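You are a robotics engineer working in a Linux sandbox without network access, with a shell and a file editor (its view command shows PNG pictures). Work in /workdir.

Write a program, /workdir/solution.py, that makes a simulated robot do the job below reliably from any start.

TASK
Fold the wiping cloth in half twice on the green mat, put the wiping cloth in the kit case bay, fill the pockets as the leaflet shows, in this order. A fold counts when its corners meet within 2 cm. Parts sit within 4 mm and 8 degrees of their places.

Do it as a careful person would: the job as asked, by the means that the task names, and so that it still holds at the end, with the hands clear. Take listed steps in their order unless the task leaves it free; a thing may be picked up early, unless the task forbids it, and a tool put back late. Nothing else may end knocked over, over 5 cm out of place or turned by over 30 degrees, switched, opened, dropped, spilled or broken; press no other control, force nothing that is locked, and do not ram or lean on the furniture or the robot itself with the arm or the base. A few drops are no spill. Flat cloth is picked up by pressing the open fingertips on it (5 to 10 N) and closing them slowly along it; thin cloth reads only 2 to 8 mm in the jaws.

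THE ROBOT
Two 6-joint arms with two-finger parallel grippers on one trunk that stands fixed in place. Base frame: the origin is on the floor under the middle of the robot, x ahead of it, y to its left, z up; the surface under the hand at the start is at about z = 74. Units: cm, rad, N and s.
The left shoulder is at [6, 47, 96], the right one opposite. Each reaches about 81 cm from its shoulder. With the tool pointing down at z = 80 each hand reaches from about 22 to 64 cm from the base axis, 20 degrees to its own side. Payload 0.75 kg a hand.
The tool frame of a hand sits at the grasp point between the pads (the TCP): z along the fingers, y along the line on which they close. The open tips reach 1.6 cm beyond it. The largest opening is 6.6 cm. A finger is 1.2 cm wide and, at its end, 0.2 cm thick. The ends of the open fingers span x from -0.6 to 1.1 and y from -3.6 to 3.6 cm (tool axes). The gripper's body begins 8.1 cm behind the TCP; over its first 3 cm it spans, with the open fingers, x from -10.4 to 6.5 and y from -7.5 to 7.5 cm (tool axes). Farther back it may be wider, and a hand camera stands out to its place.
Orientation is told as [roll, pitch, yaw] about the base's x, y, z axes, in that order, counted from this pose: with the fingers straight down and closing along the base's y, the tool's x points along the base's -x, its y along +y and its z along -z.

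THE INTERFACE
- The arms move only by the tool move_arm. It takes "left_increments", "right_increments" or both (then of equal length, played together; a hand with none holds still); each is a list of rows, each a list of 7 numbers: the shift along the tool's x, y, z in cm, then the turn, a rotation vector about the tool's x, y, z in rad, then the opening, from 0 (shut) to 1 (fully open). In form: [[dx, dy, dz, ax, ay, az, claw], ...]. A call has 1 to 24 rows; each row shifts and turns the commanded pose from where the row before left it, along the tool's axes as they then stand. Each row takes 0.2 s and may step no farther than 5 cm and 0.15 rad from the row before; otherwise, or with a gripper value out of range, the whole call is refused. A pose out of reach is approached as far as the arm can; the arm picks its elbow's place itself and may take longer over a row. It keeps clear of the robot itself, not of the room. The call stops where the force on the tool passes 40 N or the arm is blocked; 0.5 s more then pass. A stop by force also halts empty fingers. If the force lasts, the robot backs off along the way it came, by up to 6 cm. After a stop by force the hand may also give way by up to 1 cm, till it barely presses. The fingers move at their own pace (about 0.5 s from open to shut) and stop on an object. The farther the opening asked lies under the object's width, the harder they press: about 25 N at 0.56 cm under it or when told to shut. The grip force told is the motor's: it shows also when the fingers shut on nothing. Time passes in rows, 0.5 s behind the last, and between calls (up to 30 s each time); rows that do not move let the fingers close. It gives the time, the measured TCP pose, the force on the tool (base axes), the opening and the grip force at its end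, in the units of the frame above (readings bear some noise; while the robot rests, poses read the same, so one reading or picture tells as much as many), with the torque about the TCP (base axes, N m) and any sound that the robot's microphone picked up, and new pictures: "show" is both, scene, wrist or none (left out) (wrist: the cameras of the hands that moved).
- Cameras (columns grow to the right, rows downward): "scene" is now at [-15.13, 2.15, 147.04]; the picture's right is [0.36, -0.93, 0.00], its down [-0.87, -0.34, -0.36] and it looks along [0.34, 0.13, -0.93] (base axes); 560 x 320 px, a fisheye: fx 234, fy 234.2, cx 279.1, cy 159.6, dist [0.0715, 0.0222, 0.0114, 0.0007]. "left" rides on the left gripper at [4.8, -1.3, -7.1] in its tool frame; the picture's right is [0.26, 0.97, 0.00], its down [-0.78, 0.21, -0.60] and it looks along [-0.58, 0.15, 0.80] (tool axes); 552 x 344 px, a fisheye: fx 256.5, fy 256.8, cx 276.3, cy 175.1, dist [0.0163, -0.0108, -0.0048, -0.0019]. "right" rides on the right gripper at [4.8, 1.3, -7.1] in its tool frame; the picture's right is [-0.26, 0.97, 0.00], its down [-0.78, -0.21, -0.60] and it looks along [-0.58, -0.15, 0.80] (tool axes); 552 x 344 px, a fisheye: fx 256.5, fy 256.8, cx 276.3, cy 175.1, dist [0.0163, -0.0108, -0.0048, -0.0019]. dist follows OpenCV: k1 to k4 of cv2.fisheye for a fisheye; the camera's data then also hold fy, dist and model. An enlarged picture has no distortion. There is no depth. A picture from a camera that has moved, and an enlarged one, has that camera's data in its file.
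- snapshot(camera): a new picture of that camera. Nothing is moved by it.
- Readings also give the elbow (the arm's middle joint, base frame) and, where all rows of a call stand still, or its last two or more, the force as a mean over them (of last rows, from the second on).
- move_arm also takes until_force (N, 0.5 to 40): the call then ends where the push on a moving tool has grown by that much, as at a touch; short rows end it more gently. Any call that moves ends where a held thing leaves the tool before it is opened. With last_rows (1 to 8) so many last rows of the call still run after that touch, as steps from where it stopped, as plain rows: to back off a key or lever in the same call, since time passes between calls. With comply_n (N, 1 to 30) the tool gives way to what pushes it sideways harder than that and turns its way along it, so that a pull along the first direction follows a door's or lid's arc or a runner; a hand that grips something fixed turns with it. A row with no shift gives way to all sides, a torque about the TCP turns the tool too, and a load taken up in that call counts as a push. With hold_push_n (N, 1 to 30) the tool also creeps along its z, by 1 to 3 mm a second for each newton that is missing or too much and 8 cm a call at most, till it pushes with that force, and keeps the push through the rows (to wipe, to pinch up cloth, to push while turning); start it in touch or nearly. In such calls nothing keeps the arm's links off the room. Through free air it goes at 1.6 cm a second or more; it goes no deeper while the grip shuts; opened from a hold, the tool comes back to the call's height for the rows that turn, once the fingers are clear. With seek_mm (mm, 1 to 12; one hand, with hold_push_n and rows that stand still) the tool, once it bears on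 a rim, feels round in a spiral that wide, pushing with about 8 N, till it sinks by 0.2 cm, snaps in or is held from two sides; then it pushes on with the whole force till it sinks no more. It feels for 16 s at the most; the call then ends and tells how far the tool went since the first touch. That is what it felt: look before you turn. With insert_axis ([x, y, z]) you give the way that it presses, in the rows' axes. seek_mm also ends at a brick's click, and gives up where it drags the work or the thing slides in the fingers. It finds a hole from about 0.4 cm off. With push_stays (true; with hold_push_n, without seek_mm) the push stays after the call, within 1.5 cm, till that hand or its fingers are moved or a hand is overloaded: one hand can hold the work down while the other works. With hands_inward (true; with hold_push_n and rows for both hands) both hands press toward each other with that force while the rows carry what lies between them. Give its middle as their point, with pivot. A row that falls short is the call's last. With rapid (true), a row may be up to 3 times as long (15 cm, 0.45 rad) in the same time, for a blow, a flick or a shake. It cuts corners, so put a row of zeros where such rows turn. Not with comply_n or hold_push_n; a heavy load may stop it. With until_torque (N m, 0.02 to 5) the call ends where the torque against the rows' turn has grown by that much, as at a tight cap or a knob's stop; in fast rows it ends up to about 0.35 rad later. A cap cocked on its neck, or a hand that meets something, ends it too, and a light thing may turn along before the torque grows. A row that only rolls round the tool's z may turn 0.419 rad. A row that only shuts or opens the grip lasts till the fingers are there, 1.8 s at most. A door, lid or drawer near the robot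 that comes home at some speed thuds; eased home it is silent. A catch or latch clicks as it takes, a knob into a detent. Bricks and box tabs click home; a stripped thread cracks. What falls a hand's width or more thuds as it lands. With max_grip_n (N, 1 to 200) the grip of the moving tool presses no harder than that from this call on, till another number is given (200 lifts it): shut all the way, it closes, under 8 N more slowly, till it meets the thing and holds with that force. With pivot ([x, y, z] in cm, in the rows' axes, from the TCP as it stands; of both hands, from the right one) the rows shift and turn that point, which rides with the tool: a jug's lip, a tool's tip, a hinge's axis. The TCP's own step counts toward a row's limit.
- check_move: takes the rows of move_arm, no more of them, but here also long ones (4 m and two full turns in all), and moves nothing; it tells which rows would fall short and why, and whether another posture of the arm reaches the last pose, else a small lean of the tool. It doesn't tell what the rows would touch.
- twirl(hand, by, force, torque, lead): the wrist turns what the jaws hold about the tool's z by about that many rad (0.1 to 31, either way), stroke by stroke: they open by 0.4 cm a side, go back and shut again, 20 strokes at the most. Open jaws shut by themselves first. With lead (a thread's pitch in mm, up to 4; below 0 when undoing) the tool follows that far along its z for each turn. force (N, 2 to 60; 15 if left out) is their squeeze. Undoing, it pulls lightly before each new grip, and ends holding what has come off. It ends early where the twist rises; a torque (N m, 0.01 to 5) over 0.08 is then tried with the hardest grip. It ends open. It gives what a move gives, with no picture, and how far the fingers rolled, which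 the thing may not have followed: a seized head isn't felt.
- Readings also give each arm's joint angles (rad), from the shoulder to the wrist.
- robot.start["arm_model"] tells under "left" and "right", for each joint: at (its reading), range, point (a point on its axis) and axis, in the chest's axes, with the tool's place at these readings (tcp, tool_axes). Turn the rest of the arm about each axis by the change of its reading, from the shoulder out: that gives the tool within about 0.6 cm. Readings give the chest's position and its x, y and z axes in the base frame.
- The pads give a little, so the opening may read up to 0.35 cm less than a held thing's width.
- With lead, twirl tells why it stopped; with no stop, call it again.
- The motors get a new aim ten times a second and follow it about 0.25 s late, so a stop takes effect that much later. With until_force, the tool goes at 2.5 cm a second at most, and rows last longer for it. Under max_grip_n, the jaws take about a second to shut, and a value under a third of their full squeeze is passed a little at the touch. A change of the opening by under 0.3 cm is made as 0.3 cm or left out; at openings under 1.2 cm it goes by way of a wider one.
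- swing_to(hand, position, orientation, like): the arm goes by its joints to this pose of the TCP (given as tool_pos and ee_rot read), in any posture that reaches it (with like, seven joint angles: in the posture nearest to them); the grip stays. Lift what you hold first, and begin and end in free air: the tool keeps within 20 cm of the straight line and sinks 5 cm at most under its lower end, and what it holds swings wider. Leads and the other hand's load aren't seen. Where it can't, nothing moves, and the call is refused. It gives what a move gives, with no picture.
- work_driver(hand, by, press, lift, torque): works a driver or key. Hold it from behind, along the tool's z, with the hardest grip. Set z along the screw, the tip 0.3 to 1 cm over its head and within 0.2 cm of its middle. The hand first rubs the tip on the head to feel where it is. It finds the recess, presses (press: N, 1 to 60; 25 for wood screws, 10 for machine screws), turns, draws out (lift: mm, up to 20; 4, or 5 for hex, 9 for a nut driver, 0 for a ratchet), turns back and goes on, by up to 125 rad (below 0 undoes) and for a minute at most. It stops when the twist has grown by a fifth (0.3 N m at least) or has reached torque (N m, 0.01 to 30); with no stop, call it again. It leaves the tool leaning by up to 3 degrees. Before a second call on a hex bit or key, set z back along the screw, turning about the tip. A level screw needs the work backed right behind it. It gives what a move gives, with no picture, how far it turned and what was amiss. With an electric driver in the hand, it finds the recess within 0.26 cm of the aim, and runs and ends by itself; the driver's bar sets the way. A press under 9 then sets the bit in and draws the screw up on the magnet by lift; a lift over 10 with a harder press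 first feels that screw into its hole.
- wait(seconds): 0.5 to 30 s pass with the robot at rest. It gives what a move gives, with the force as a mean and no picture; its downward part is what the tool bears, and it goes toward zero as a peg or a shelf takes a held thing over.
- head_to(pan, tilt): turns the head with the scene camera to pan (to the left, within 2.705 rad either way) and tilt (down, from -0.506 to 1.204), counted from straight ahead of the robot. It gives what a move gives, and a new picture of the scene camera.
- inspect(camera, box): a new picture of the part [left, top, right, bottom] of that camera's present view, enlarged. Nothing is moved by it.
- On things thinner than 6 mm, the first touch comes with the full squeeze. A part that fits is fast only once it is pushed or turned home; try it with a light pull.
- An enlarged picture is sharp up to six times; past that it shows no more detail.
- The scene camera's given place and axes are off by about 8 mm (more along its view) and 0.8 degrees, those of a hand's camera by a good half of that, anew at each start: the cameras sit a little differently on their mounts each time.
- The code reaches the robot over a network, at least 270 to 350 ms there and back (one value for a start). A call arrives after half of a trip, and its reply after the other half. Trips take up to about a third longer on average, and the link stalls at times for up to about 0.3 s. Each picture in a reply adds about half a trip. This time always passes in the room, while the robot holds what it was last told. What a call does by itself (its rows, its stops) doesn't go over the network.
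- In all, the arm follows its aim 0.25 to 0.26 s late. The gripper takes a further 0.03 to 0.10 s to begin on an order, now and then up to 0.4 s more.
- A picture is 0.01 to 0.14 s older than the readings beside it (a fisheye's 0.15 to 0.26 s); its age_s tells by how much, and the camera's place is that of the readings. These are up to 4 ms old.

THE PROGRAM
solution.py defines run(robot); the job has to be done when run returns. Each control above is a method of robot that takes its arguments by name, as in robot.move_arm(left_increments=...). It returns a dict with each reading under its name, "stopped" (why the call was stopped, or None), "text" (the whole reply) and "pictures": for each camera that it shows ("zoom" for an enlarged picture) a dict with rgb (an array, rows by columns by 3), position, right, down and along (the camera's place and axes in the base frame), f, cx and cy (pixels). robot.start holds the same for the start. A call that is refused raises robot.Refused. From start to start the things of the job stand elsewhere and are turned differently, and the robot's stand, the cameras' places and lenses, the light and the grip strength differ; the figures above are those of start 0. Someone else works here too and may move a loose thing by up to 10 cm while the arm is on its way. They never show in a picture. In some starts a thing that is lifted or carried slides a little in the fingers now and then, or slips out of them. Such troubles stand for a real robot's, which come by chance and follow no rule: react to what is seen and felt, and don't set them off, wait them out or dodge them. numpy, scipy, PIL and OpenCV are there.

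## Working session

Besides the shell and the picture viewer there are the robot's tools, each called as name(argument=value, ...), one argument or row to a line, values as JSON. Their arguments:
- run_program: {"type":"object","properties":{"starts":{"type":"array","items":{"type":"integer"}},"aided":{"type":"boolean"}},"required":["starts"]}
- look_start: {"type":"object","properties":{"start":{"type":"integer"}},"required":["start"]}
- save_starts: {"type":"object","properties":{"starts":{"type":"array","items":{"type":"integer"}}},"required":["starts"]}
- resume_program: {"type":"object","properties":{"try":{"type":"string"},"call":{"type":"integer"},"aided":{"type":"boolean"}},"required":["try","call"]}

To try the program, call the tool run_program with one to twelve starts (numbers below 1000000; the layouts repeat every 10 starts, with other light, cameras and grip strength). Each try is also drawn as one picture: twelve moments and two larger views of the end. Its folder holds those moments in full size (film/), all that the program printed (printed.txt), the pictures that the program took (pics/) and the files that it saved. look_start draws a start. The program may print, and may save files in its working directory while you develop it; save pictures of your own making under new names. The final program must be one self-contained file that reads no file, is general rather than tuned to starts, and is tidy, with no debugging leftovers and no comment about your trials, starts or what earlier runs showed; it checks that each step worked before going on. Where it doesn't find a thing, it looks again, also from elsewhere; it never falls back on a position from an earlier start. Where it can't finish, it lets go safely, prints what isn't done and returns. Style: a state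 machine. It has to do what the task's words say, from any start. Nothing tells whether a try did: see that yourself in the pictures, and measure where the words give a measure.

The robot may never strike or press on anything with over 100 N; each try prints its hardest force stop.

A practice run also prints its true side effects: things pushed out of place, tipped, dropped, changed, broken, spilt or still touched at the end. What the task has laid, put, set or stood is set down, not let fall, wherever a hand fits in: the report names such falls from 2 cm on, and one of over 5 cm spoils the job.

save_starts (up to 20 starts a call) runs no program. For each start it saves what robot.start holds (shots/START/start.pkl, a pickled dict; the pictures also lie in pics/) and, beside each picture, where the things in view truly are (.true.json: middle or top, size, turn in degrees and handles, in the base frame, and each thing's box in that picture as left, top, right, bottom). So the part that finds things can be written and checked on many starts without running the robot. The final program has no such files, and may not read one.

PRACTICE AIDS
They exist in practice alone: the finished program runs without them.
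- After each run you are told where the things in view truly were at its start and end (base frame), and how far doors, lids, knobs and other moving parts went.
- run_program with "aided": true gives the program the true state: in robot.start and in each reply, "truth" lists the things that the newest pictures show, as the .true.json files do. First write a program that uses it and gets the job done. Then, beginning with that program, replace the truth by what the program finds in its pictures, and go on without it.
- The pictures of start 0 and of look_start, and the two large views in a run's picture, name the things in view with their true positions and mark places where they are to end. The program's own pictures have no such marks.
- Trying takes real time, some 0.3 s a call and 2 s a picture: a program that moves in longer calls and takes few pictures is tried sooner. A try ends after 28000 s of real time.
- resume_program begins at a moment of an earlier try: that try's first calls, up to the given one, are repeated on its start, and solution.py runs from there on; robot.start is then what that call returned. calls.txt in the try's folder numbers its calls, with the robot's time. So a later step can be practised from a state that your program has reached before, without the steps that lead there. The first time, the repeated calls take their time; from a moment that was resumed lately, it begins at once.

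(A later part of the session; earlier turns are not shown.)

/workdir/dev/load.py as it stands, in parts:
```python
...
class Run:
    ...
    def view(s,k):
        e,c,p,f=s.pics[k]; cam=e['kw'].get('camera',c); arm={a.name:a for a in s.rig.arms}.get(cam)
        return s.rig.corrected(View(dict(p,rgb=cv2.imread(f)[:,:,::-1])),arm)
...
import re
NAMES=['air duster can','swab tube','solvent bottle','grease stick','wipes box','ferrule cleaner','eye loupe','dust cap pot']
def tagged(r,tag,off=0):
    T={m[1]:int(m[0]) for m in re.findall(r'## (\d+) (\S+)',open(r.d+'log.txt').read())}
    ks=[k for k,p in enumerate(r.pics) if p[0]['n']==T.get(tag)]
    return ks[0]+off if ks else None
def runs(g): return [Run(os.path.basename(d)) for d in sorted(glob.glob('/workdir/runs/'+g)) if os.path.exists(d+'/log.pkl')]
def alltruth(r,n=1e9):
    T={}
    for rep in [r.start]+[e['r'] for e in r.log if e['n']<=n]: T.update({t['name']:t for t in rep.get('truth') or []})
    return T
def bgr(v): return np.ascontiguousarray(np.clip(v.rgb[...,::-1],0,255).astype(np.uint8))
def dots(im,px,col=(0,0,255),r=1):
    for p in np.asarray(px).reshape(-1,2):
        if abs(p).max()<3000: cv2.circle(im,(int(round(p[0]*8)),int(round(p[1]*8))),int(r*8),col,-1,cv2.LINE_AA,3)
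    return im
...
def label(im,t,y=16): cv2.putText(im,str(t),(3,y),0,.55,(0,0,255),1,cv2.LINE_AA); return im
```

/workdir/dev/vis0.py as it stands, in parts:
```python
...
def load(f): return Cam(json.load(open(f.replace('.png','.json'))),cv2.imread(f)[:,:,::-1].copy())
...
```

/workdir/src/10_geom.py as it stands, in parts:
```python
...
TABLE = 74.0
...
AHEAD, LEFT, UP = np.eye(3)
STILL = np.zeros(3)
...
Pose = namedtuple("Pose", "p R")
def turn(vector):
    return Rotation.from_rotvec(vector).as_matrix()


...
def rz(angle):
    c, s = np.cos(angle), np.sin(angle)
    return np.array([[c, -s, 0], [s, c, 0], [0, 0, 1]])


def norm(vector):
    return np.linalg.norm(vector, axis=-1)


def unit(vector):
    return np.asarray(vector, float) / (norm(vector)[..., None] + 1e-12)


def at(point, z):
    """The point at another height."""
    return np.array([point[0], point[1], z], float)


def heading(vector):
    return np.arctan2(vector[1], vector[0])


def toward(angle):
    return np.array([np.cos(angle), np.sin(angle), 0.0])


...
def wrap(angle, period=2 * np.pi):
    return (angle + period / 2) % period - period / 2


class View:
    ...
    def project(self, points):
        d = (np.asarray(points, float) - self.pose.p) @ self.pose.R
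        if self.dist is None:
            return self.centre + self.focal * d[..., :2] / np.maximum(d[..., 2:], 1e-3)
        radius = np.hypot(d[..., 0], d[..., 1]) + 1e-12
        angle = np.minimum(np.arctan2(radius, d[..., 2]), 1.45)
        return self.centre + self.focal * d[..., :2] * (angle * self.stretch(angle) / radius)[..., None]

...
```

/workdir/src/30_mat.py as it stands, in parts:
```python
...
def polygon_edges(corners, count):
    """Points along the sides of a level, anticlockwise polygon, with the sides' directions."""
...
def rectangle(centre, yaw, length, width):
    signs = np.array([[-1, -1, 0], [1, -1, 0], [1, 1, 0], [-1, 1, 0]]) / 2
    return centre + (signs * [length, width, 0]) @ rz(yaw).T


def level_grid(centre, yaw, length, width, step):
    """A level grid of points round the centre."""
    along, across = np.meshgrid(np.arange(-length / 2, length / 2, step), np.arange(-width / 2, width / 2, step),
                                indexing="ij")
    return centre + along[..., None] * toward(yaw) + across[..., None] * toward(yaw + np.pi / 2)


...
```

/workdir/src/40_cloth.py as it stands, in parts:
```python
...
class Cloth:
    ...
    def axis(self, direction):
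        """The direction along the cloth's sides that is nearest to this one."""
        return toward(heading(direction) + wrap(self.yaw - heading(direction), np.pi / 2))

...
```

View /workdir/view/a.png

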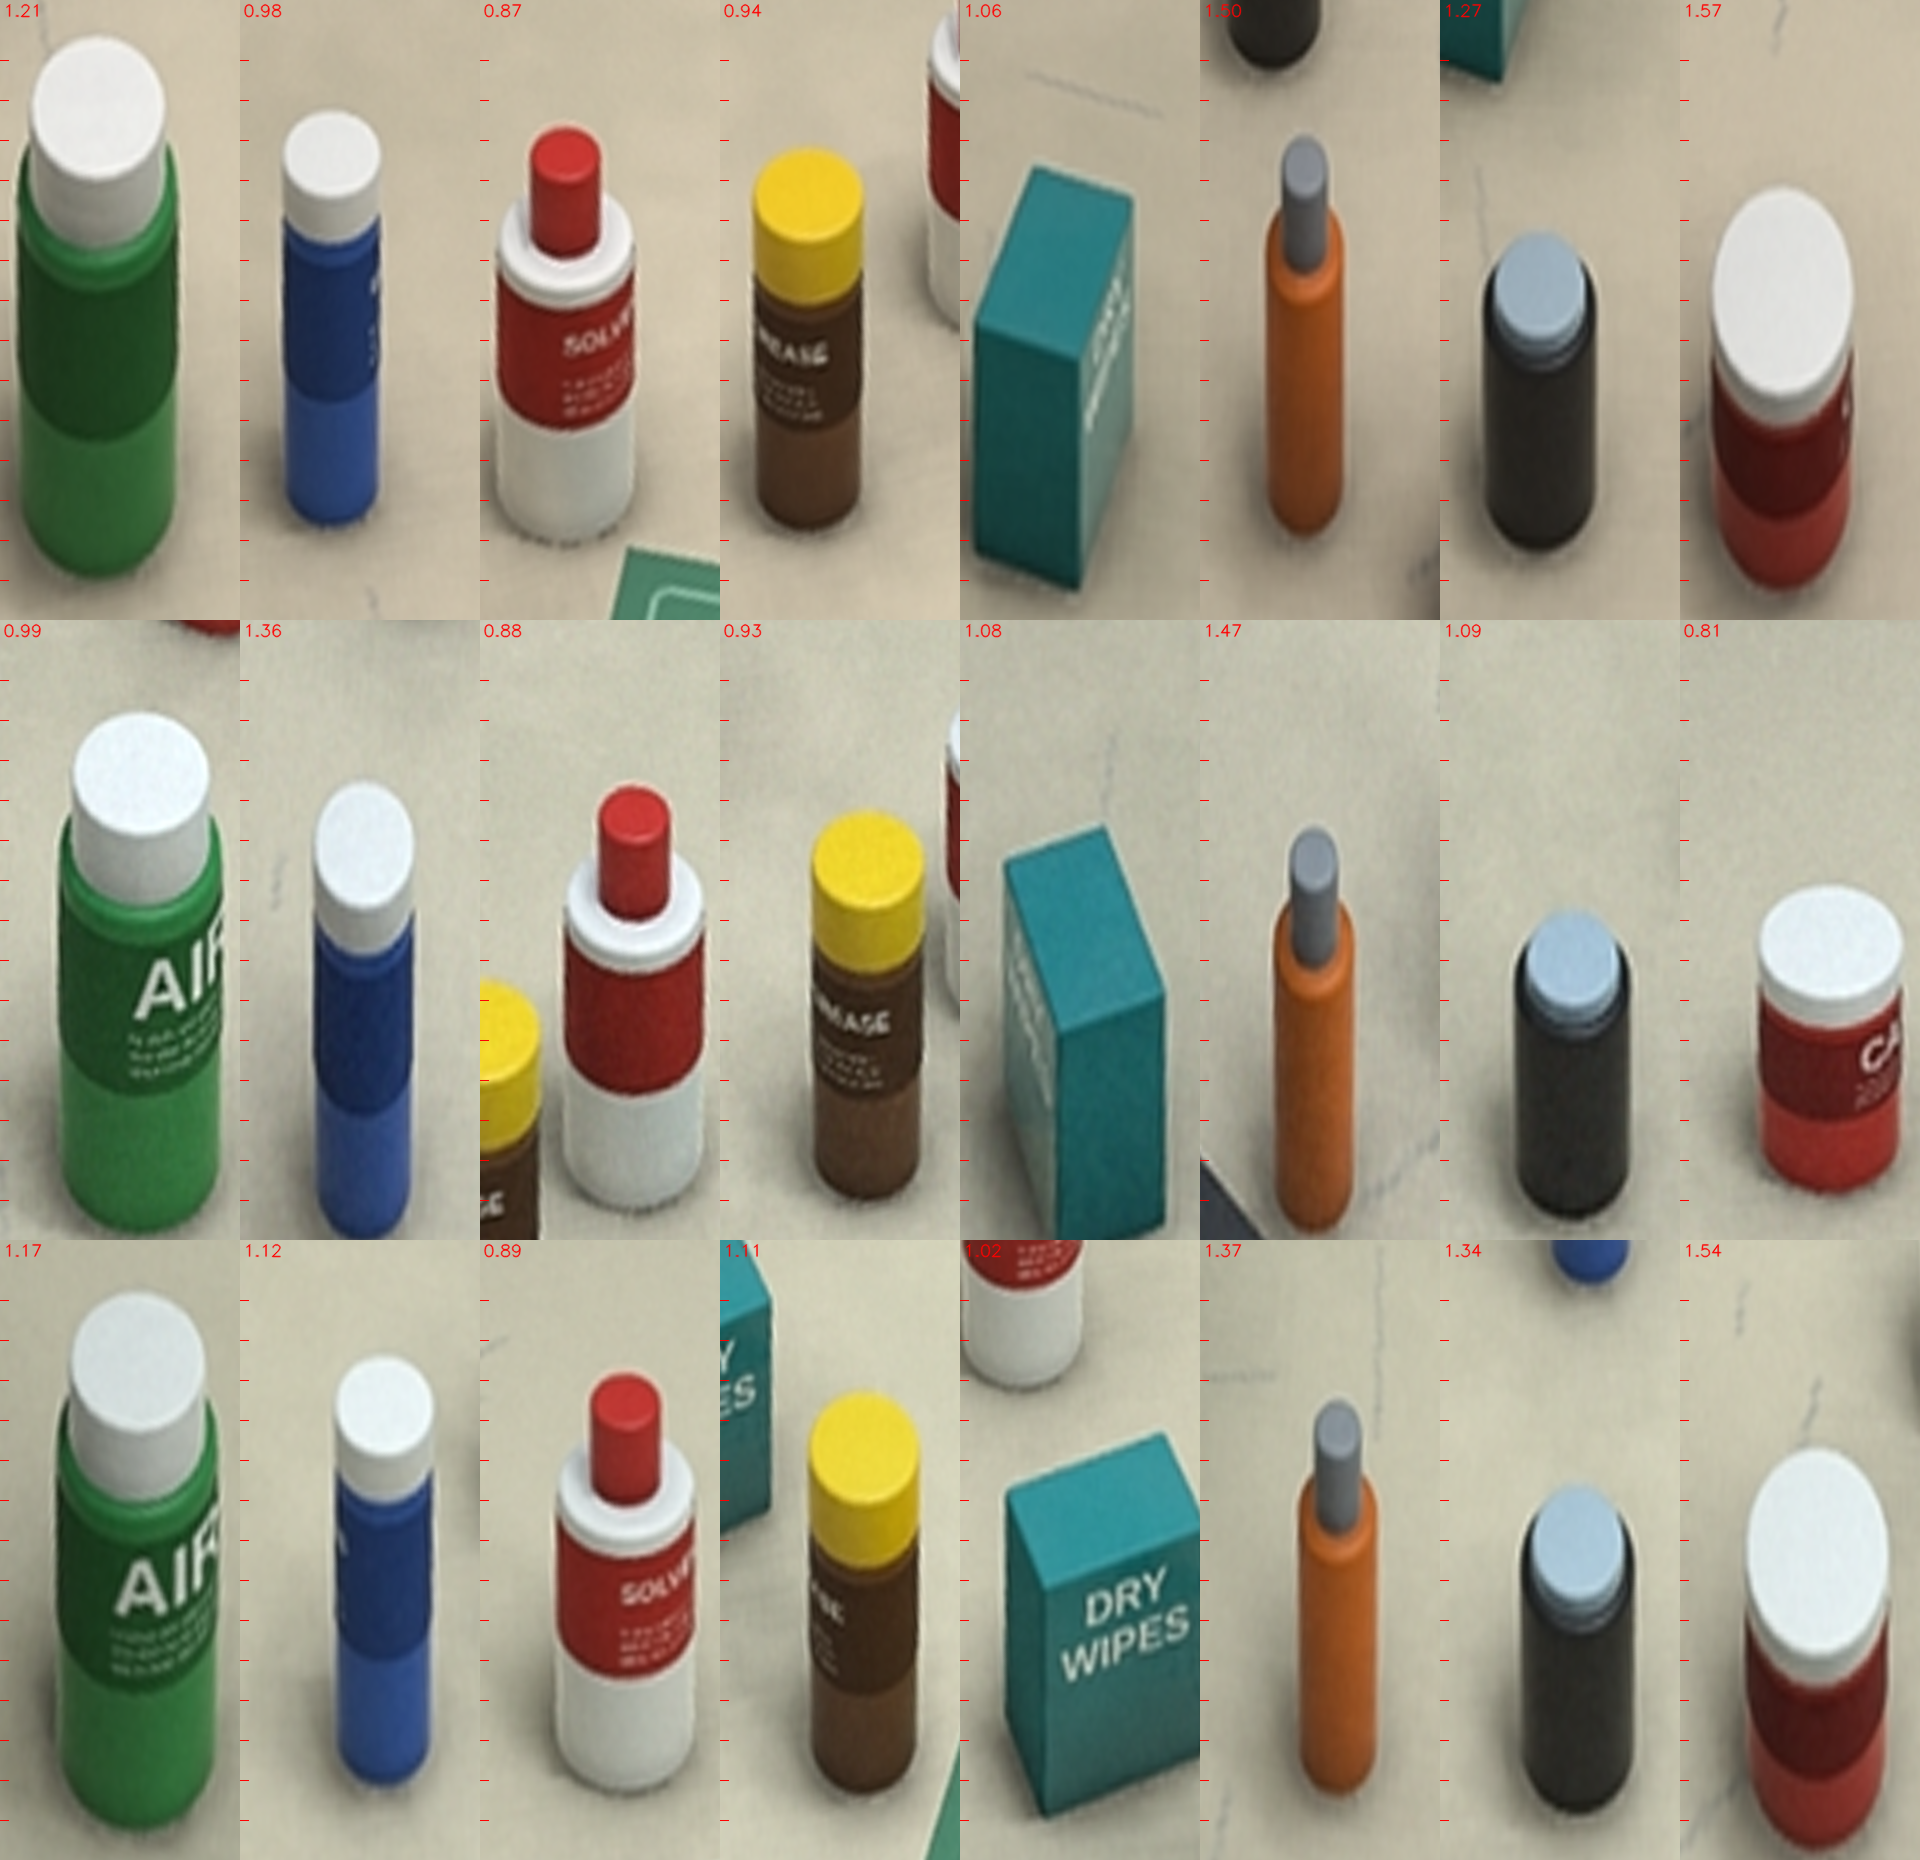

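View /workdir/view/b.png

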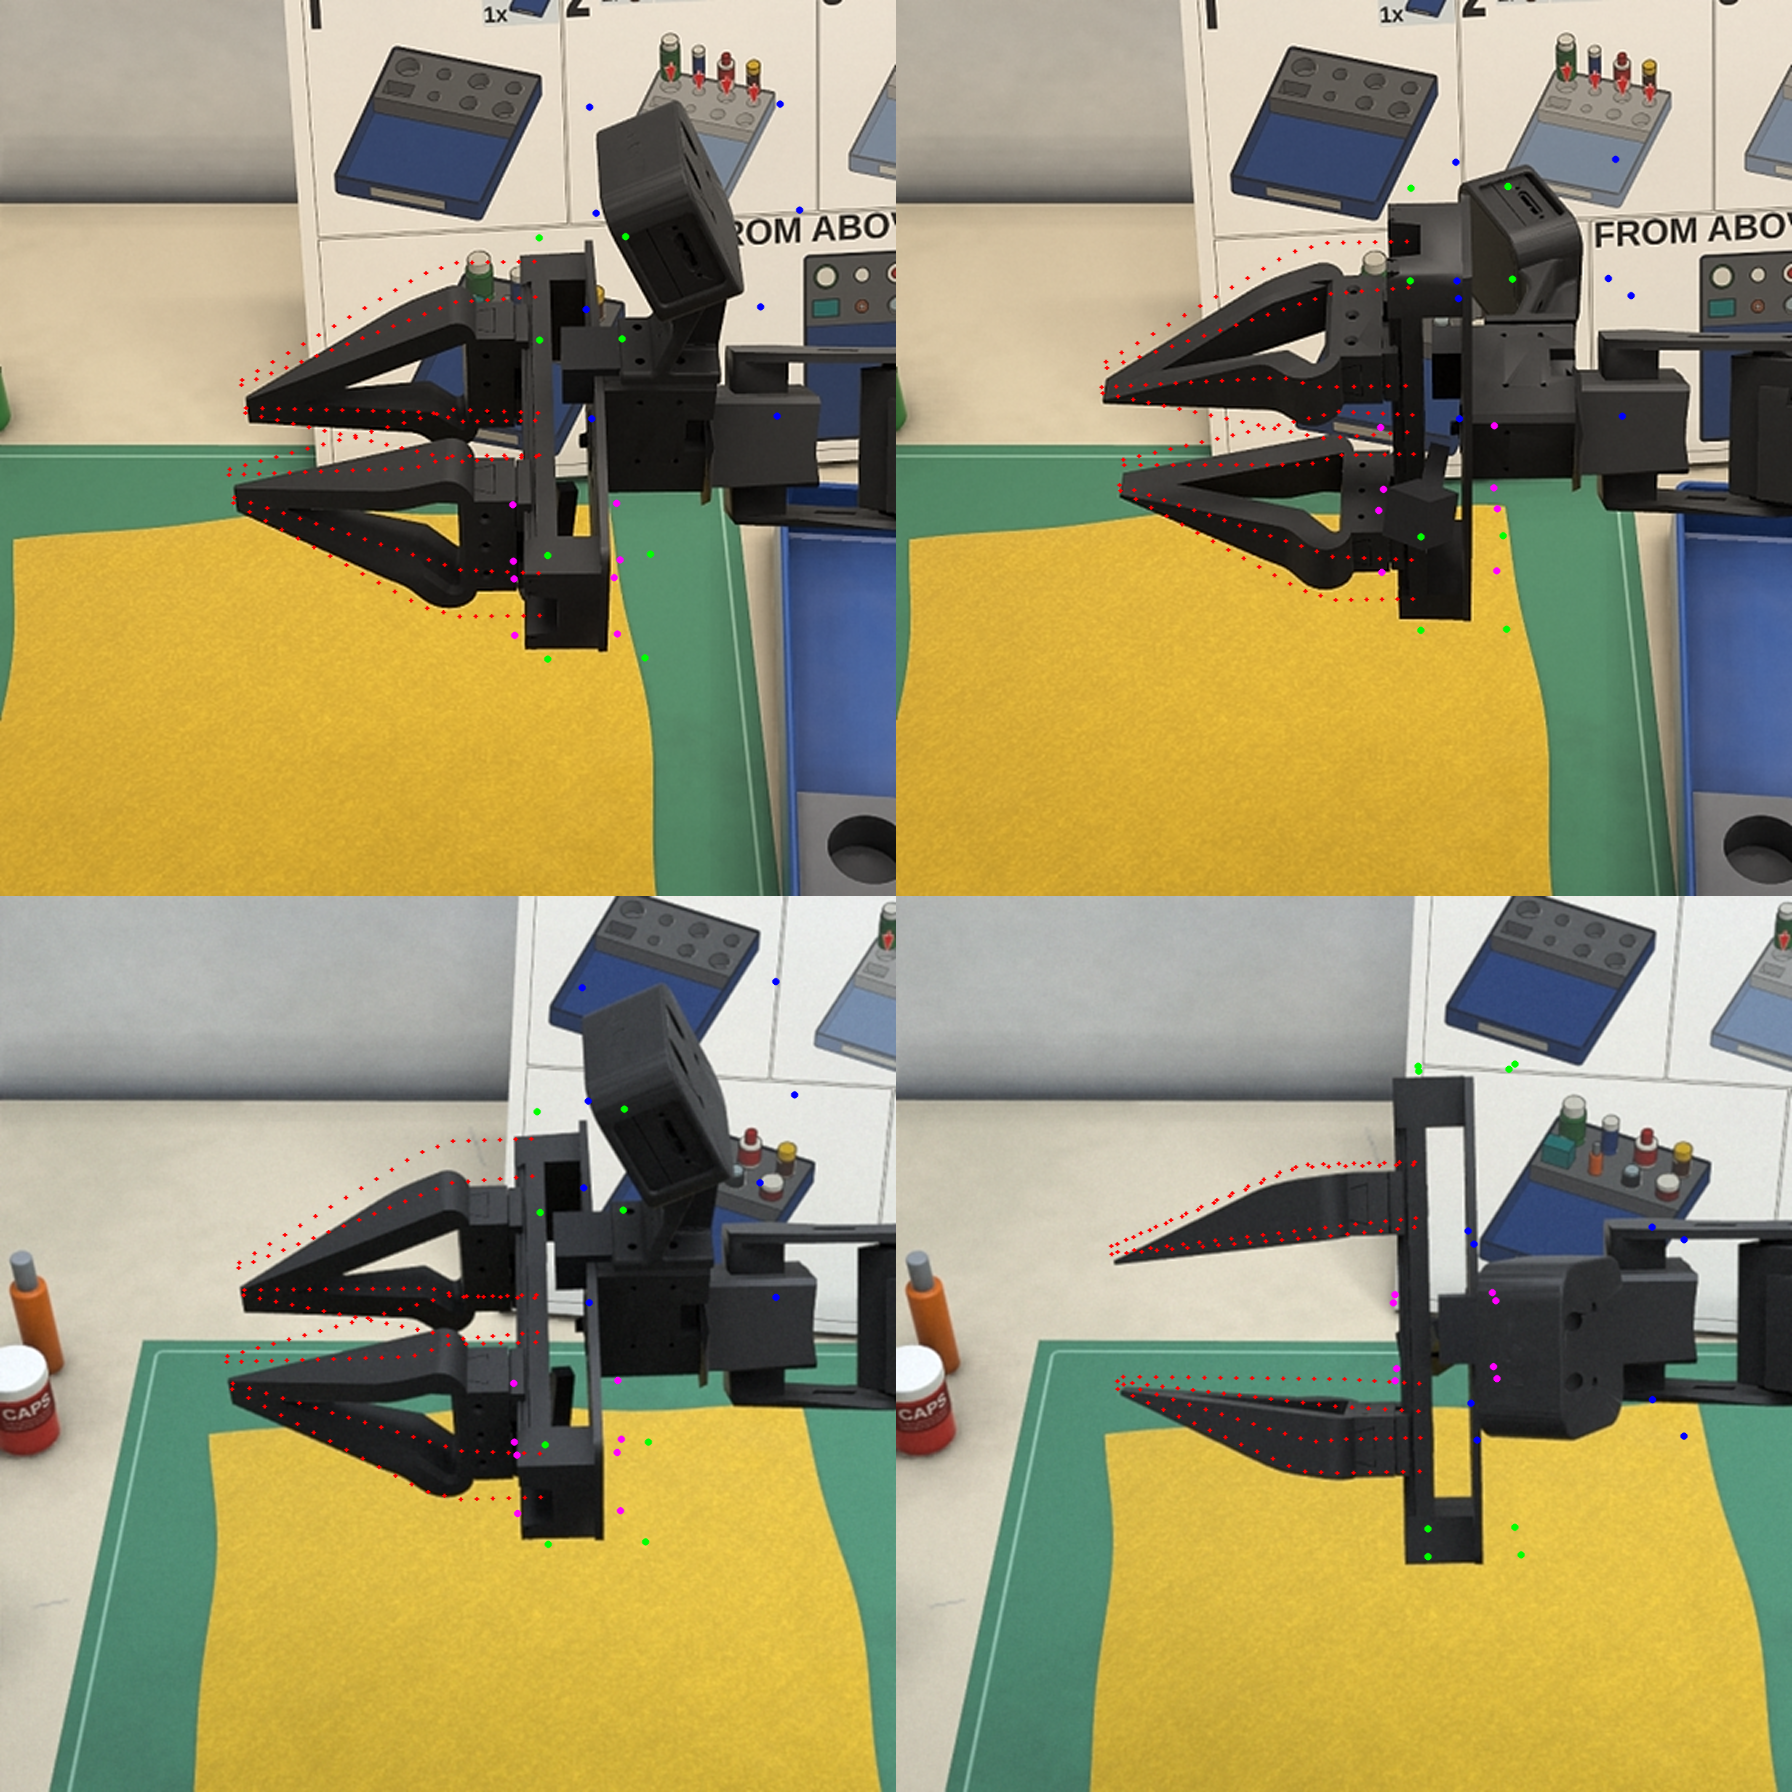

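```bash
cd /workdir && cat > src/50_parts.py <<'E'


# ---------------------------------------------------------------- the parts and how they look

PALE, BLACK, GREY, GLASS = (190, 185, 175), (40, 40, 38), (115, 115, 120), (145, 170, 195)
GREEN, BLUE, TEAL = (40, 108, 46), (32, 58, 135), (35, 112, 118)
RED, BROWN, ORANGE, YELLOW = (150, 32, 30), (72, 45, 30), (180, 92, 32), (215, 180, 25)


class Part:
    """A stack of round layers (top, radius, rounding of its upper rim, colour), or a box of one layer.

    Its frame has the origin in the middle of its foot and z along its axis."""

    def __init__(self, name, pocket, key, layers, sides=None):
        self.name, self.pocket, self.key, self.layers, self.sides = name, np.array([*pocket, 0]), key, layers, sides
        self.height = layers[-1][0]
        if sides:
            self.section, along = polygon_edges(rectangle(STILL, 0, *sides), 12)
            self.normals = np.cross(along, UP)
        else:
            self.section = self.normals = np.array([toward(angle) for angle in np.arange(48) * np.pi / 24])
        self.radius = layers[0][1] * norm(self.section).max()
        self.pose = None

    def spans(self):
        return zip([0] + [layer[0] for layer in self.layers], self.layers)

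    def hides(self, points, eye):
        """Which of these points of its own frame the part hides from the eye."""
        hidden = np.zeros(len(points), bool)
        for low, (top, radius, _, _) in self.spans():
            for z in np.linspace(low, top, 4):
                share = (z - points[:, 2]) / (eye[2] - points[:, 2])
                crossing = points + (eye - points) * share[:, None]
                inside = (crossing @ self.normals.T < radius * (self.section * self.normals).sum(1) - 0.06).all(1)
                hidden |= inside & (share > 1e-3) & (share < 1)
        return hidden

    def outline(self, eye):
        """The edges that show from the eye, as points and tangents in the part's frame."""
        points, tangents = [], []

        def rim(ring, z, rounding, sign, shown):
            middle = ring - self.normals * rounding + UP * (z - sign * rounding)
            sight = unit(eye - middle)
            outward = unit(self.normals * abs(sight[:, 2:]) + sign * UP * abs((sight * self.normals).sum(1))[:, None])
            points.append((middle + outward * rounding)[shown])
            tangents.append(np.cross(UP, self.normals)[shown])

        for low, (top, radius, rounding, _) in self.spans():
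            ring = self.section * radius
            facing = ((eye - ring) * self.normals).sum(1) > 0
            rim(ring, low, 0.0 if low else 0.08, -1, facing == (eye[2] > low))
            if rounding:
                rim(ring, top, rounding, 1, (facing != (eye[2] > top)) | bool(self.sides))
            for k in np.flatnonzero(facing != np.roll(facing, 1)):
                crease = np.linalg.lstsq(self.normals[[k - 1, k]], (ring * self.normals).sum(1)[[k - 1, k]], None)[0]
                heights = np.arange(low + 0.2, top - rounding, 0.35)
                points.append(crease + heights[:, None] * UP)
                tangents.append(np.tile(UP, (len(heights), 1)))
        points, tangents = np.concatenate(points), np.concatenate(tangents)
        shown = ~self.hides(points, eye)
        return points[shown], tangents[shown]

    def surface(self, eye):
        """Points of the faces that show from the eye, with their colours and the share of the view that they fill."""
        points, colours, weights = [], [], []
        for low, (top, radius, _, colour) in self.spans():
            ring, normals = self.section[::3] * radius, self.normals[::3]
            heights = np.arange(low + 0.3, top, 0.7)
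            faces = [(ring + UP * z, normals, 0.7 * norm(ring[1] - ring[0])) for z in heights]
            if top == self.height:
                faces += [(ring * share + UP * top, UP, share * norm(ring[1]) * 0.4 * norm(ring[1] - ring[0]))
                          for share in (0.4, 0.8)]
            for face, normal, area in faces:
                points.append(face)
                colours.append(np.tile(colour, (len(face), 1)))
                weights.append(area * np.clip((unit(eye - face) * normal).sum(1) - 0.25, 0, 1)
                               * (0.4 if colour is PALE else 1))
        points, colours, weights = map(np.concatenate, (points, colours, weights))
        shown = (weights > 0) & ~self.hides(points, eye)
        return points[shown], colours[shown], weights[shown] / weights[shown].sum()


def kit_parts():
    """The parts in the order of the leaflet, each with its pocket's place in the case's frame."""
    return [
        Part("air duster can", (-9.17, 12.6), GREEN,
             [(3.3, 2.0, 0, GREEN), (7.7, 2.0, 0.35, GREEN), (9.6, 1.7, 0.12, PALE)]),
        Part("swab tube", (-2.96, 12.6), BLUE, [(3.0, 1.2, 0, BLUE), (7.1, 1.2, 0, BLUE), (8.4, 1.2, 0.12, PALE)]),
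        Part("solvent bottle", (3.06, 12.6), RED,
             [(2.75, 1.7, 0, PALE), (5.85, 1.7, 0, RED), (6.4, 1.7, 0.35, PALE), (8.4, 0.9, 0.12, RED)]),
        Part("grease stick", (9.07, 12.6), YELLOW, [(5.7, 1.35, 0, BROWN), (7.4, 1.35, 0.12, YELLOW)]),
        Part("wipes box", (-9.17, 7.18), TEAL, [(5.8, 1.0, 0.08, TEAL)], (4.4, 2.8)),
        Part("ferrule cleaner", (-2.96, 7.18), ORANGE, [(6.0, 1.0, 0.3, ORANGE), (8.0, 0.6, 0.12, GREY)]),
        Part("eye loupe", (3.06, 7.18), GLASS, [(4.8, 1.45, 0.3, BLACK), (5.1, 1.15, 0.08, GLASS)]),
        Part("dust cap pot", (9.07, 7.18), RED, [(1.7, 1.75, 0, RED), (4.1, 1.75, 0, RED), (5.0, 1.75, 0.12, PALE)])]


def tone(rgb):
    """Two hues and a brightness, scaled by how much light and shade change them."""
    logs = np.log(np.asarray(rgb, np.float32) + 14)
    return np.stack([(logs[..., 0] - logs[..., 1]) / 0.28, (logs[..., 2] - logs[..., 1]) / 0.32,
                     logs.max(-1) / 0.55], -1)


def likeness(tones, colour):
    return np.exp(-((tones - tone(colour)) ** 2).sum(-1) / 2)


def placed(points, pose):
    return pose.p + points @ pose.R.T


def seen_from(pose, point):
    return (point - pose.p) @ pose.R


def relative(frame, pose):
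    return Pose(seen_from(frame, pose.p), frame.R.T @ pose.R)


def composed(frame, pose):
    return Pose(placed(pose.p, frame), frame.R @ pose.R)


def shifts_within(reach, step, axes=(AHEAD, LEFT)):
    steps = np.arange(-round(reach / step), round(reach / step) + 1) * step
    return np.stack(np.meshgrid(*[steps] * len(axes)), -1).reshape(-1, len(axes)) @ np.array(axes)


class Matcher:
    """Compares a picture with the looks of things at supposed poses."""

    def __init__(self, view, point, blur):
        self.view = view
        self.scale = norm(view.project(point + view.pose.R[:, 0] * 0.1) - view.project(point)) * 10
        self.roots = np.sqrt(cv2.GaussianBlur(view.rgb, (0, 0), 0.7))
        self.tones = tone(cv2.GaussianBlur(view.rgb, (0, 0), 1.0))
        sigma = max(1.0, blur * self.scale)
        soft = cv2.GaussianBlur(self.roots, (0, 0), sigma)
        self.slopes = np.stack(np.gradient(soft, axis=(1, 0)), -1) * sigma * 2.5

    def pick(self, image, points):
        pixels = np.rint(self.view.project(points)).astype(int)
        inside = ((pixels >= 0) & (pixels < image.shape[1::-1])).all(-1)
        pixels[~inside] = 0
        return image[pixels[..., 1], pixels[..., 0]], inside

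    def normals(self, points, tangents):
        return unit(self.view.project(points + 0.02 * tangents) - self.view.project(points))[:, ::-1] * [1, -1]

    def edge_scores(self, points, tangents, shifts):
        """How well these edges show, from 0 to 1, under each shift."""
        normals = self.normals(points, tangents)
        slopes, inside = self.pick(self.slopes, points + shifts[:, None])
        across = norm((slopes * normals[:, None]).sum(-1))
        along = norm((slopes * (normals[:, ::-1] * [1, -1])[:, None]).sum(-1))
        rise = np.maximum(across - 1.5 * along, 0)
        return np.where(inside, rise / (rise + 1.0), 0.3).mean(1)

    def search(self, part, poses, shifts):
        """The best score, from 0 to 1, and pose among these poses, each under all the shifts."""
        best = (0.0, poses[0])
        for pose in poses:
            eye = seen_from(pose, self.view.pose.p)
            points, colours, weights = part.surface(eye)
            tones, inside = self.pick(self.tones, placed(points, pose) + shifts[:, None])
            colour = np.where(inside, likeness(tones, colours), 0.3) @ weights
            likely = np.argsort(-colour)[:150]
            points, tangents = part.outline(eye)
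            scores = np.sqrt(colour[likely] * self.edge_scores(placed(points, pose), tangents @ pose.R.T, shifts[likely]))
            if scores.max() > best[0]:
                best = (scores.max(), Pose(pose.p + shifts[likely[scores.argmax()]], pose.R))
        return best

    def trace(self, points, tangents, reach):
        """The nearest clear edge across each model edge: its pixel, its normal and a weight that is 0 for none."""
        pixels, normals = self.view.project(points), self.normals(points, tangents)
        span = max(2.0, reach * self.scale)
        offsets = np.arange(-span - 3, span + 3.1, 0.5)
        grid = (pixels[:, None] + normals[:, None] * offsets[:, None]).astype(np.float32)
        strips = cv2.remap(self.roots, grid[..., 0], grid[..., 1], cv2.INTER_LINEAR, borderMode=cv2.BORDER_REPLICATE)
        rise = norm(ndimage.gaussian_filter1d(strips, 2, axis=1, order=1)) * 7
        peaks = (rise == ndimage.maximum_filter1d(rise, 5, axis=1)) & (abs(offsets) <= span)
        best = np.argmax(peaks * np.sqrt(rise) * np.exp(-(offsets / span) ** 2), 1)
        before, peak, after = (rise[np.arange(len(points)), best + k] for k in (-1, 0, 1))
        offset = offsets[best] + 0.25 * (before - after) / np.minimum(before - 2 * peak + after, -1e-9)
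        inside = ((pixels > 3) & (pixels < np.array(self.roots.shape[1::-1]) - 4)).all(1)
        return pixels + normals * offset[:, None], normals, np.clip(peak - 0.3, 0, 1) * inside * (best > 0)

    def refine(self, outline, pose, freedoms, reaches=(0.25, 0.12, 0.06)):
        """Fits a pose to the picture's edges. Returns it with the share of the outline that agrees.

        outline(pose) gives points and tangents in the thing's frame. A freedom is a shift and a turn, as large as
        may be expected."""
        freedoms = np.array(freedoms, float)
        moved = lambda x: Pose(pose.p + x @ freedoms[:, :3], turn(x @ freedoms[:, 3:]) @ pose.R)
        unknowns = np.zeros(len(freedoms))
        for reach in reaches:
            now = moved(unknowns)
            points, tangents = outline(now)
            edges, normals, weights = self.trace(placed(points, now), tangents @ now.R.T, reach)
            misses = lambda x: ((self.view.project(placed(points, moved(x))) - edges) * normals).sum(1)
            slack = max(0.6, reach * self.scale / 4)
            soften = lambda miss: weights * np.sign(miss) * np.sqrt(np.log1p((miss / slack) ** 2))
            unknowns = least_squares(lambda x: np.r_[soften(misses(x)), x], unknowns, max_nfev=10).x
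        return moved(unknowns), np.mean((weights > 0.1) & (abs(misses(unknowns)) < 2 * slack))

    def fit(self, part, pose, freedoms):
        return self.refine(lambda now: part.outline(seen_from(now, self.view.pose.p)), pose, freedoms)


def sliding(shift, spin, rise=0.0):
    """The freedoms of a thing that stands on a level face."""
    return np.diag([shift, shift, rise, 0, 0, spin])[[0, 1, 2, 5]]


def standing(part, point):
    """The poses to try for a part that stands at this point."""
    return [Pose(at(point, TABLE), rz(yaw)) for yaw in np.arange(0, np.pi, np.pi / 18 if part.sides else np.pi)]


def spot_part(matcher, part, grid):
    """The best few places for a part, from the patches of its key colour within this level grid."""
    low, (top, *_) = [span for span in part.spans() if span[1][3] is part.key][0]
    tones, inside = matcher.pick(matcher.tones, grid + UP * (low + top) / 2)
    step = norm(grid[1, 0] - grid[0, 0])
    alike = likeness(tones, part.key) * inside
    patches = ndimage.gaussian_filter(alike, 0.8 / step) - ndimage.gaussian_filter(alike, 3.0 / step)
    peaks = np.argwhere((patches == ndimage.maximum_filter(patches, int(3 / step))) & (patches > 0.08))
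    found = [matcher.search(part, standing(part, grid[i, j]), shifts_within(3, 0.3))
             for i, j in sorted(peaks, key=lambda peak: -patches[tuple(peak)])[:5]]
    return sorted(found, key=lambda each: -each[0])
E
cat > /tmp/a.py <<'E'
exec(open('/workdir/dev/load.py').read())
import time
ims=[]
for r in runs('044_*'):
    T=alltruth(r); v=r.view(tagged(r,'all')); t0=time.time()
    m=Matcher(v,np.array([49,40,78.]),.15); g=level_grid(np.array([49,42,74.]),0,64,52,.4); im=bgr(v); s='';E=[]
    for P in kit_parts():
        f=spot_part(m,P,g); p=np.array(T[P.name]['centre'])
        if not f: s+=' none'; continue
        pose,ag=m.fit(P,f[0][1],sliding(.5,.2)); E.append((pose.p-p)[:2])
        o=[x[0] for x in f if norm(x[1].p-pose.p)>2]
        s+=' | %.2f/%.2f %.2f'%(f[0][0],max(o+[0]),ag)+('!' if norm(E[-1])>1.5 else '')+(' y%.0f'%np.degrees(wrap(heading(pose.R[:,0])-np.radians(T[P.name]['yaw']),np.pi)) if P.sides else '')
        dots(im,v.project(placed(P.outline(seen_from(pose,v.pose.p))[0],pose)),(255,0,255),.5)
    print(r.d[-9:],s,np.median(E,0),np.std(E,0),'%.1fs'%(time.time()-t0)); ims.append(im)
grid(ims[:6],3)
E
python3 /tmp/a.py
```

```text
4_start0/  | 0.64/0.42 0.95 | 0.50/0.00 0.96 | 0.54/0.30 0.91 | 0.74/0.16 0.98 | 0.47/0.00 0.97 y0 | 0.72/0.21 0.97 | 0.75/0.28 0.99 | 0.55/0.36 0.93 [-0.21 -0.13] [0.03 0.06] 0.6s
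4_start1/  | 0.61/0.00 0.97 | 0.52/0.00 0.96 | 0.54/0.32 0.89 | 0.67/0.00 0.99 | 0.65/0.21 0.90 y2 | 0.50/0.23 0.77 | 0.51/0.47 0.83 | 0.47/0.40 0.93 [-0.14  0.04] [0.09 0.1 ] 0.9s
start108/  | 0.59/0.00 0.97 | 0.56/0.00 0.97 | 0.52/0.00 0.91 | 0.71/0.00 0.98 | 0.61/0.00 0.96 y2 | 0.61/0.21 0.99 | 0.79/0.38 0.99 | 0.33/0.27 0.65! [0.08 0.65] [14.37  0.96] 0.5s
start119/  | 0.60/0.00 0.97 | 0.54/0.00 0.95 | 0.48/0.28 0.92 | 0.67/0.14 0.97 | 0.57/0.21 0.93 y3 | 0.71/0.23 0.96 | 0.77/0.44 1.00 | 0.49/0.39 0.89 [0.67 0.62] [0.07 0.09] 0.7s
start130/  | 0.63/0.43 0.95 | 0.50/0.00 0.96 | 0.50/0.28 0.92 | 0.70/0.14 0.98 | 0.47/0.00 0.97 y0 | 0.70/0.19 0.96 | 0.76/0.47 1.00 | 0.52/0.30 0.94 [-0.05  0.21] [0.04 0.04] 0.6s
_start42/  | 0.61/0.00 0.97 | 0.54/0.00 0.94 | 0.54/0.23 0.87 | 0.73/0.13 0.98 | 0.62/0.23 0.88 y-1 | 0.72/0.21 0.97 | 0.57/0.44 0.85 | 0.57/0.40 0.90 [-0.14  0.31] [0.09 0.09] 1.0s
_start51/  | 0.57/0.00 0.97 | 0.44/0.00 0.96 | 0.59/0.33 0.90 | 0.74/0.00 0.99 | 0.58/0.00 0.91 y2 | 0.51/0.25 0.79 | 0.48/0.46 0.70! | 0.51/0.42 0.95 [-0.14  0.36] [8.49 3.71] 0.6s
_start53/  | 0.60/0.00 0.95 | 0.54/0.00 0.96 | 0.54/0.34 0.88 | 0.67/0.12 0.98 | 0.69/0.21 0.89 y-1 | 0.63/0.19 0.99 | 0.79/0.37 0.99 | 0.48/0.37 0.92 [-0.63 -0.78] [0.21 0.16] 1.1s
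_start64/  | 0.60/0.00 0.95 | 0.57/0.00 0.96 | 0.51/0.28 0.89 | 0.48/0.12 0.98 | 0.66/0.32 0.96 y-3 | 0.62/0.00 0.98 | 0.41/0.30 0.31! | 0.47/0.37 0.93 [-0.09  0.2 ] [7.96 2.24] 1.1s
_start75/  | 0.64/0.00 0.98 | 0.52/0.00 0.94 | 0.56/0.26 0.86 | 0.39/0.11 0.71 | 0.59/0.17 0.94 y2 | 0.67/0.23 0.98 | 0.79/0.49 1.00 | 0.56/0.39 0.92 [0.43 0.38] [0.04 0.07] 0.9s
_start86/  | 0.58/0.00 0.94 | 0.58/0.00 0.96 | 0.51/0.00 0.93 | 0.65/0.16 0.98 | 0.55/0.23 0.98 y-1 | 0.66/0.23 0.97 | 0.77/0.40 0.99 | 0.33/0.27 0.71! [ 0.33 -0.38] [12.18  3.43] 1.1s
_start97/  | 0.67/0.46 0.97 | 0.62/0.00 0.96 | 0.42/0.28 0.79 | 0.62/0.11 0.98 | 0.56/0.32 0.91 y1 | 0.52/0.20 0.87 | 0.80/0.40 0.99 | 0.52/0.27 0.92 [0.02 0.01] [0.18 0.11] 1.1s
```

```bash
cd /workdir && cat > /tmp/a.py <<'E'
exec(open('/workdir/dev/load.py').read())
import collections
S=collections.defaultdict(list); ims=[]; AG=collections.defaultdict(list)
for r in runs('044_*'):
    T=alltruth(r); v0=r.view(tagged(r,'all')); m0=Matcher(v0,np.array([49,40,78.]),.15)
    g=level_grid(np.array([49,42,74.]),0,50,40,1); tab=np.median(m0.pick(v0.rgb,g)[0].reshape(-1,3),0); print(r.d[-9:],tab,end=' ')
    for k,P in enumerate(kit_parts()):
        p=at(T[P.name]['centre'],74)
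        sc,pose=m0.search(P,standing(P,p),shifts_within(1.2,.3)); pose,_=m0.fit(P,pose,sliding(.5,.2))
        v=r.view(tagged(r,'Z%d'%k)); m=Matcher(v,pose.p+UP*4,.08); sc,q=m.search(P,[pose],shifts_within(1.5,.12)); q,ag=m.fit(P,q,sliding(.5,.2,.3))
        AG[P.name].append([sc,ag,*(q.p-pose.p)])
        ims.append(label(dots(bgr(v),v.project(placed(P.outline(seen_from(q,v.pose.p))[0],q)),(255,0,255),1.3),'%.2f %.2f'%(sc,ag)))
        for tag,mm,pp in (('s',m0,pose),('w',m,q)):
            pts,cols,w=P.surface(seen_from(pp,mm.view.pose.p)); c,ins=mm.pick(mm.view.rgb,placed(pts,pp))
            for low,(top,*_,col) in P.spans():
                sel=(pts[:,2]>low)&(pts[:,2]<=top+.01)&ins
                if w[sel].sum()>.03:
                    i=np.random.choice(np.flatnonzero(sel),99,p=w[sel]/w[sel].sum()); S[P.name,top,col,tag].append(np.r_[np.median(c[i],0),np.median(c[i],0)/tab*[190,185,170]])
print()
for k,x in sorted(S.items()): x=np.array(x); print(k,len(x),np.median(x[:,:3],0),tone(x[:,:3]).std(0),'wb',np.median(x[:,3:],0).round(),tone(x[:,3:]).std(0))
for k,x in AG.items(): print(k,np.min(x,0)[:2],np.mean(x,0),np.std(x,0)[2:])
grid(ims[:8]+ims[-8:],4,size=480)
E
python3 /tmp/a.py
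```

```text
4_start0/ [196. 177. 146.] 4_start1/ [187. 182. 164.] start108/ [185. 175. 154.] start119/ [183. 176. 155.] start130/ [185. 174. 146.] _start42/ [187. 180. 154.] _start51/ [187. 165. 136.] _start53/ [189. 188. 170.] _start64/ [169. 177. 163.] _start75/ [183. 177. 155.] _start86/ [194. 191. 169.] _start97/ [175. 178. 164.] 
('air duster can', 3.3, (40, 108, 46), 's') 12 [43.5 87.  46. ] [0.21 0.18 0.1 ] wb [45. 92. 50.] [0.24 0.11 0.07]
('air duster can', 7.7, (40, 108, 46), 's') 12 [30.5 65.5 30.5] [0.22 0.18 0.14] wb [31. 69. 34.] [0.2  0.15 0.11]
('air duster can', 7.7, (40, 108, 46), 'w') 1 [154. 163. 166.] [0. 0. 0.] wb [167. 169. 172.] [0. 0. 0.]
('air duster can', 9.6, (190, 185, 175), 's') 12 [222.  227.5 226.5] [0.14 0.11 0.13] wb [230. 234. 243.] [0.03 0.03 0.13]
('air duster can', 9.6, (190, 185, 175), 'w') 12 [163.5 161.5 156. ] [0.11 0.1  0.22] wb [166. 167. 167.] [0.08 0.14 0.26]
('dust cap pot', 1.7, (150, 32, 30), 's') 12 [99.5 38.  30.5] [0.28 0.15 0.13] wb [105.  40.  33.] [0.24 0.1  0.13]
('dust cap pot', 4.1, (150, 32, 30), 's') 12 [76.  25.  20.5] [0.29 0.13 0.17] wb [77. 26. 22.] [0.28 0.09 0.18]
('dust cap pot', 4.1, (150, 32, 30), 'w') 1 [170. 173. 173.] [0. 0. 0.] wb [171. 170. 173.] [0. 0. 0.]
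('dust cap pot', 5.0, (190, 185, 175), 's') 12 [222.5 228.5 223.5] [0.14 0.09 0.06] wb [230. 238. 246.] [0.03 0.03 0.05]
('dust cap pot', 5.0, (190, 185, 175), 'w') 12 [180.5 184.5 182. ] [0.1  0.1  0.16] wb [179. 189. 195.] [0.08 0.11 0.2 ]
('eye loupe', 4.8, (40, 40, 38), 's') 12 [38.5 38.5 32.5] [0.22 0.52 0.43] wb [40. 40. 36.] [0.13 0.5  0.43]
('eye loupe', 5.1, (145, 170, 195), 's') 12 [163.5 184.5 204.5] [0.14 0.1  0.16] wb [168. 191. 214.] [0.03 0.02 0.09]
('eye loupe', 5.1, (145, 170, 195), 'w') 12 [131.  150.5 158. ] [0.22 0.21 0.23] wb [130. 151. 170.] [0.21 0.21 0.22]
('ferrule cleaner', 6.0, (180, 92, 32), 's') 12 [140.5  72.5  29. ] [0.24 0.27 0.28] wb [142.  74.  32.] [0.14 0.21 0.25]
('ferrule cleaner', 6.0, (180, 92, 32), 'w') 3 [117.  63.  27.] [0.15 0.21 0.2 ] wb [119.  67.  33.] [0.08 0.25 0.2 ]
('ferrule cleaner', 8.0, (115, 115, 120), 's') 12 [97.5 93.5 88.5] [0.17 0.14 0.09] wb [99. 96. 95.] [0.13 0.07 0.07]
('ferrule cleaner', 8.0, (115, 115, 120), 'w') 12 [106.  111.5 114. ] [0.1  0.12 0.21] wb [109. 117. 128.] [0.11 0.14 0.24]
('grease stick', 5.7, (72, 45, 30), 's') 12 [59.  43.5 29. ] [0.76 0.26 0.26] wb [60. 44. 31.] [0.74 0.23 0.25]
('grease stick', 5.7, (72, 45, 30), 'w') 1 [56. 41. 33.] [0. 0. 0.] wb [58. 43. 36.] [0. 0. 0.]
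('grease stick', 7.4, (215, 180, 25), 's') 12 [220.  188.5  44. ] [0.15 0.25 0.1 ] wb [227. 199.  46.] [0.05 0.21 0.07]
('grease stick', 7.4, (215, 180, 25), 'w') 12 [169.5 142.5  32.5] [0.1  0.38 0.15] wb [172. 149.  37.] [0.08 0.34 0.16]
('solvent bottle', 2.75, (190, 185, 175), 's') 12 [152. 150. 134.] [0.15 0.1  0.1 ] wb [155. 155. 148.] [0.04 0.04 0.1 ]
('solvent bottle', 2.75, (190, 185, 175), 'w') 1 [149. 146. 137.] [0. 0. 0.] wb [155. 153. 150.] [0. 0. 0.]
('solvent bottle', 5.85, (150, 32, 30), 's') 12 [107.   33.5  26. ] [0.19 0.14 0.12] wb [110.  35.  28.] [0.12 0.09 0.11]
('solvent bottle', 5.85, (150, 32, 30), 'w') 1 [102.  35.  31.] [0. 0. 0.] wb [106.  37.  34.] [0. 0. 0.]
('solvent bottle', 6.4, (190, 185, 175), 's') 12 [161.5 159.  151.5] [0.15 0.1  0.11] wb [167. 165. 163.] [0.07 0.04 0.11]
('solvent bottle', 6.4, (190, 185, 175), 'w') 2 [131.  129.  118.5] [0.02 0.06 0.19] wb [135. 136. 130.] [0.06 0.07 0.18]
('solvent bottle', 8.4, (150, 32, 30), 's') 12 [140.5  43.   37. ] [0.23 0.16 0.12] wb [141.  45.  40.] [0.2 0.1 0.1]
('solvent bottle', 8.4, (150, 32, 30), 'w') 12 [133.  41.  40.] [0.24 0.1  0.17] wb [138.  42.  42.] [0.25 0.1  0.18]
('swab tube', 3.0, (32, 58, 135), 's') 12 [40.5 59.  94.5] [0.32 0.15 0.17] wb [ 41.  61. 102.] [0.23 0.12 0.12]
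('swab tube', 7.1, (32, 58, 135), 's') 12 [28. 44. 78.] [0.16 0.15 0.23] wb [29. 47. 86.] [0.11 0.11 0.17]
('swab tube', 7.1, (32, 58, 135), 'w') 4 [144.  148.5 151. ] [0.38 0.43 0.63] wb [152. 156. 161.] [0.31 0.39 0.66]
('swab tube', 8.4, (190, 185, 175), 's') 12 [227.5 228.5 226.5] [0.13 0.09 0.08] wb [228. 235. 245.] [0.04 0.04 0.06]
('swab tube', 8.4, (190, 185, 175), 'w') 12 [170.5 171.5 163.5] [0.1  0.09 0.17] wb [171. 182. 182.] [0.11 0.11 0.19]
('wipes box', 5.8, (35, 112, 118), 's') 12 [41.5 85.5 81.5] [0.56 0.16 0.31] wb [43. 88. 88.] [0.52 0.09 0.29]
('wipes box', 5.8, (35, 112, 118), 'w') 12 [ 40.  102.5 107. ] [0.12 0.1  0.19] wb [ 41. 105. 113.] [0.17 0.09 0.22]
air duster can [0.48 0.25] [0.61 0.45 0.35 0.04 0.36] [0.41 0.36 0.45]
swab tube [0.16 0.04] [ 0.53  0.44  0.52 -0.01  0.1 ] [0.63 0.4  0.17]
solvent bottle [0.47 0.5 ] [ 0.59  0.82 -0.02  0.13 -0.04] [0.24 0.3  0.09]
grease stick [0.23 0.57] [0.47 0.79 0.04 0.14 0.37] [0.48 0.29 0.11]
wipes box [0.69 0.71] [ 0.74  0.84  0.05  0.14 -0.11] [0.26 0.22 0.08]
ferrule cleaner [0.52 0.36] [0.74 0.88 0.22 0.1  0.07] [0.26 0.29 0.28]
eye loupe [0.3 0. ] [ 0.72  0.71  0.21  0.1  -0.05] [0.59 0.52 0.07]
dust cap pot [0.38 0.18] [0.7  0.58 0.08 0.07 0.22] [0.39 0.25 0.19]
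```

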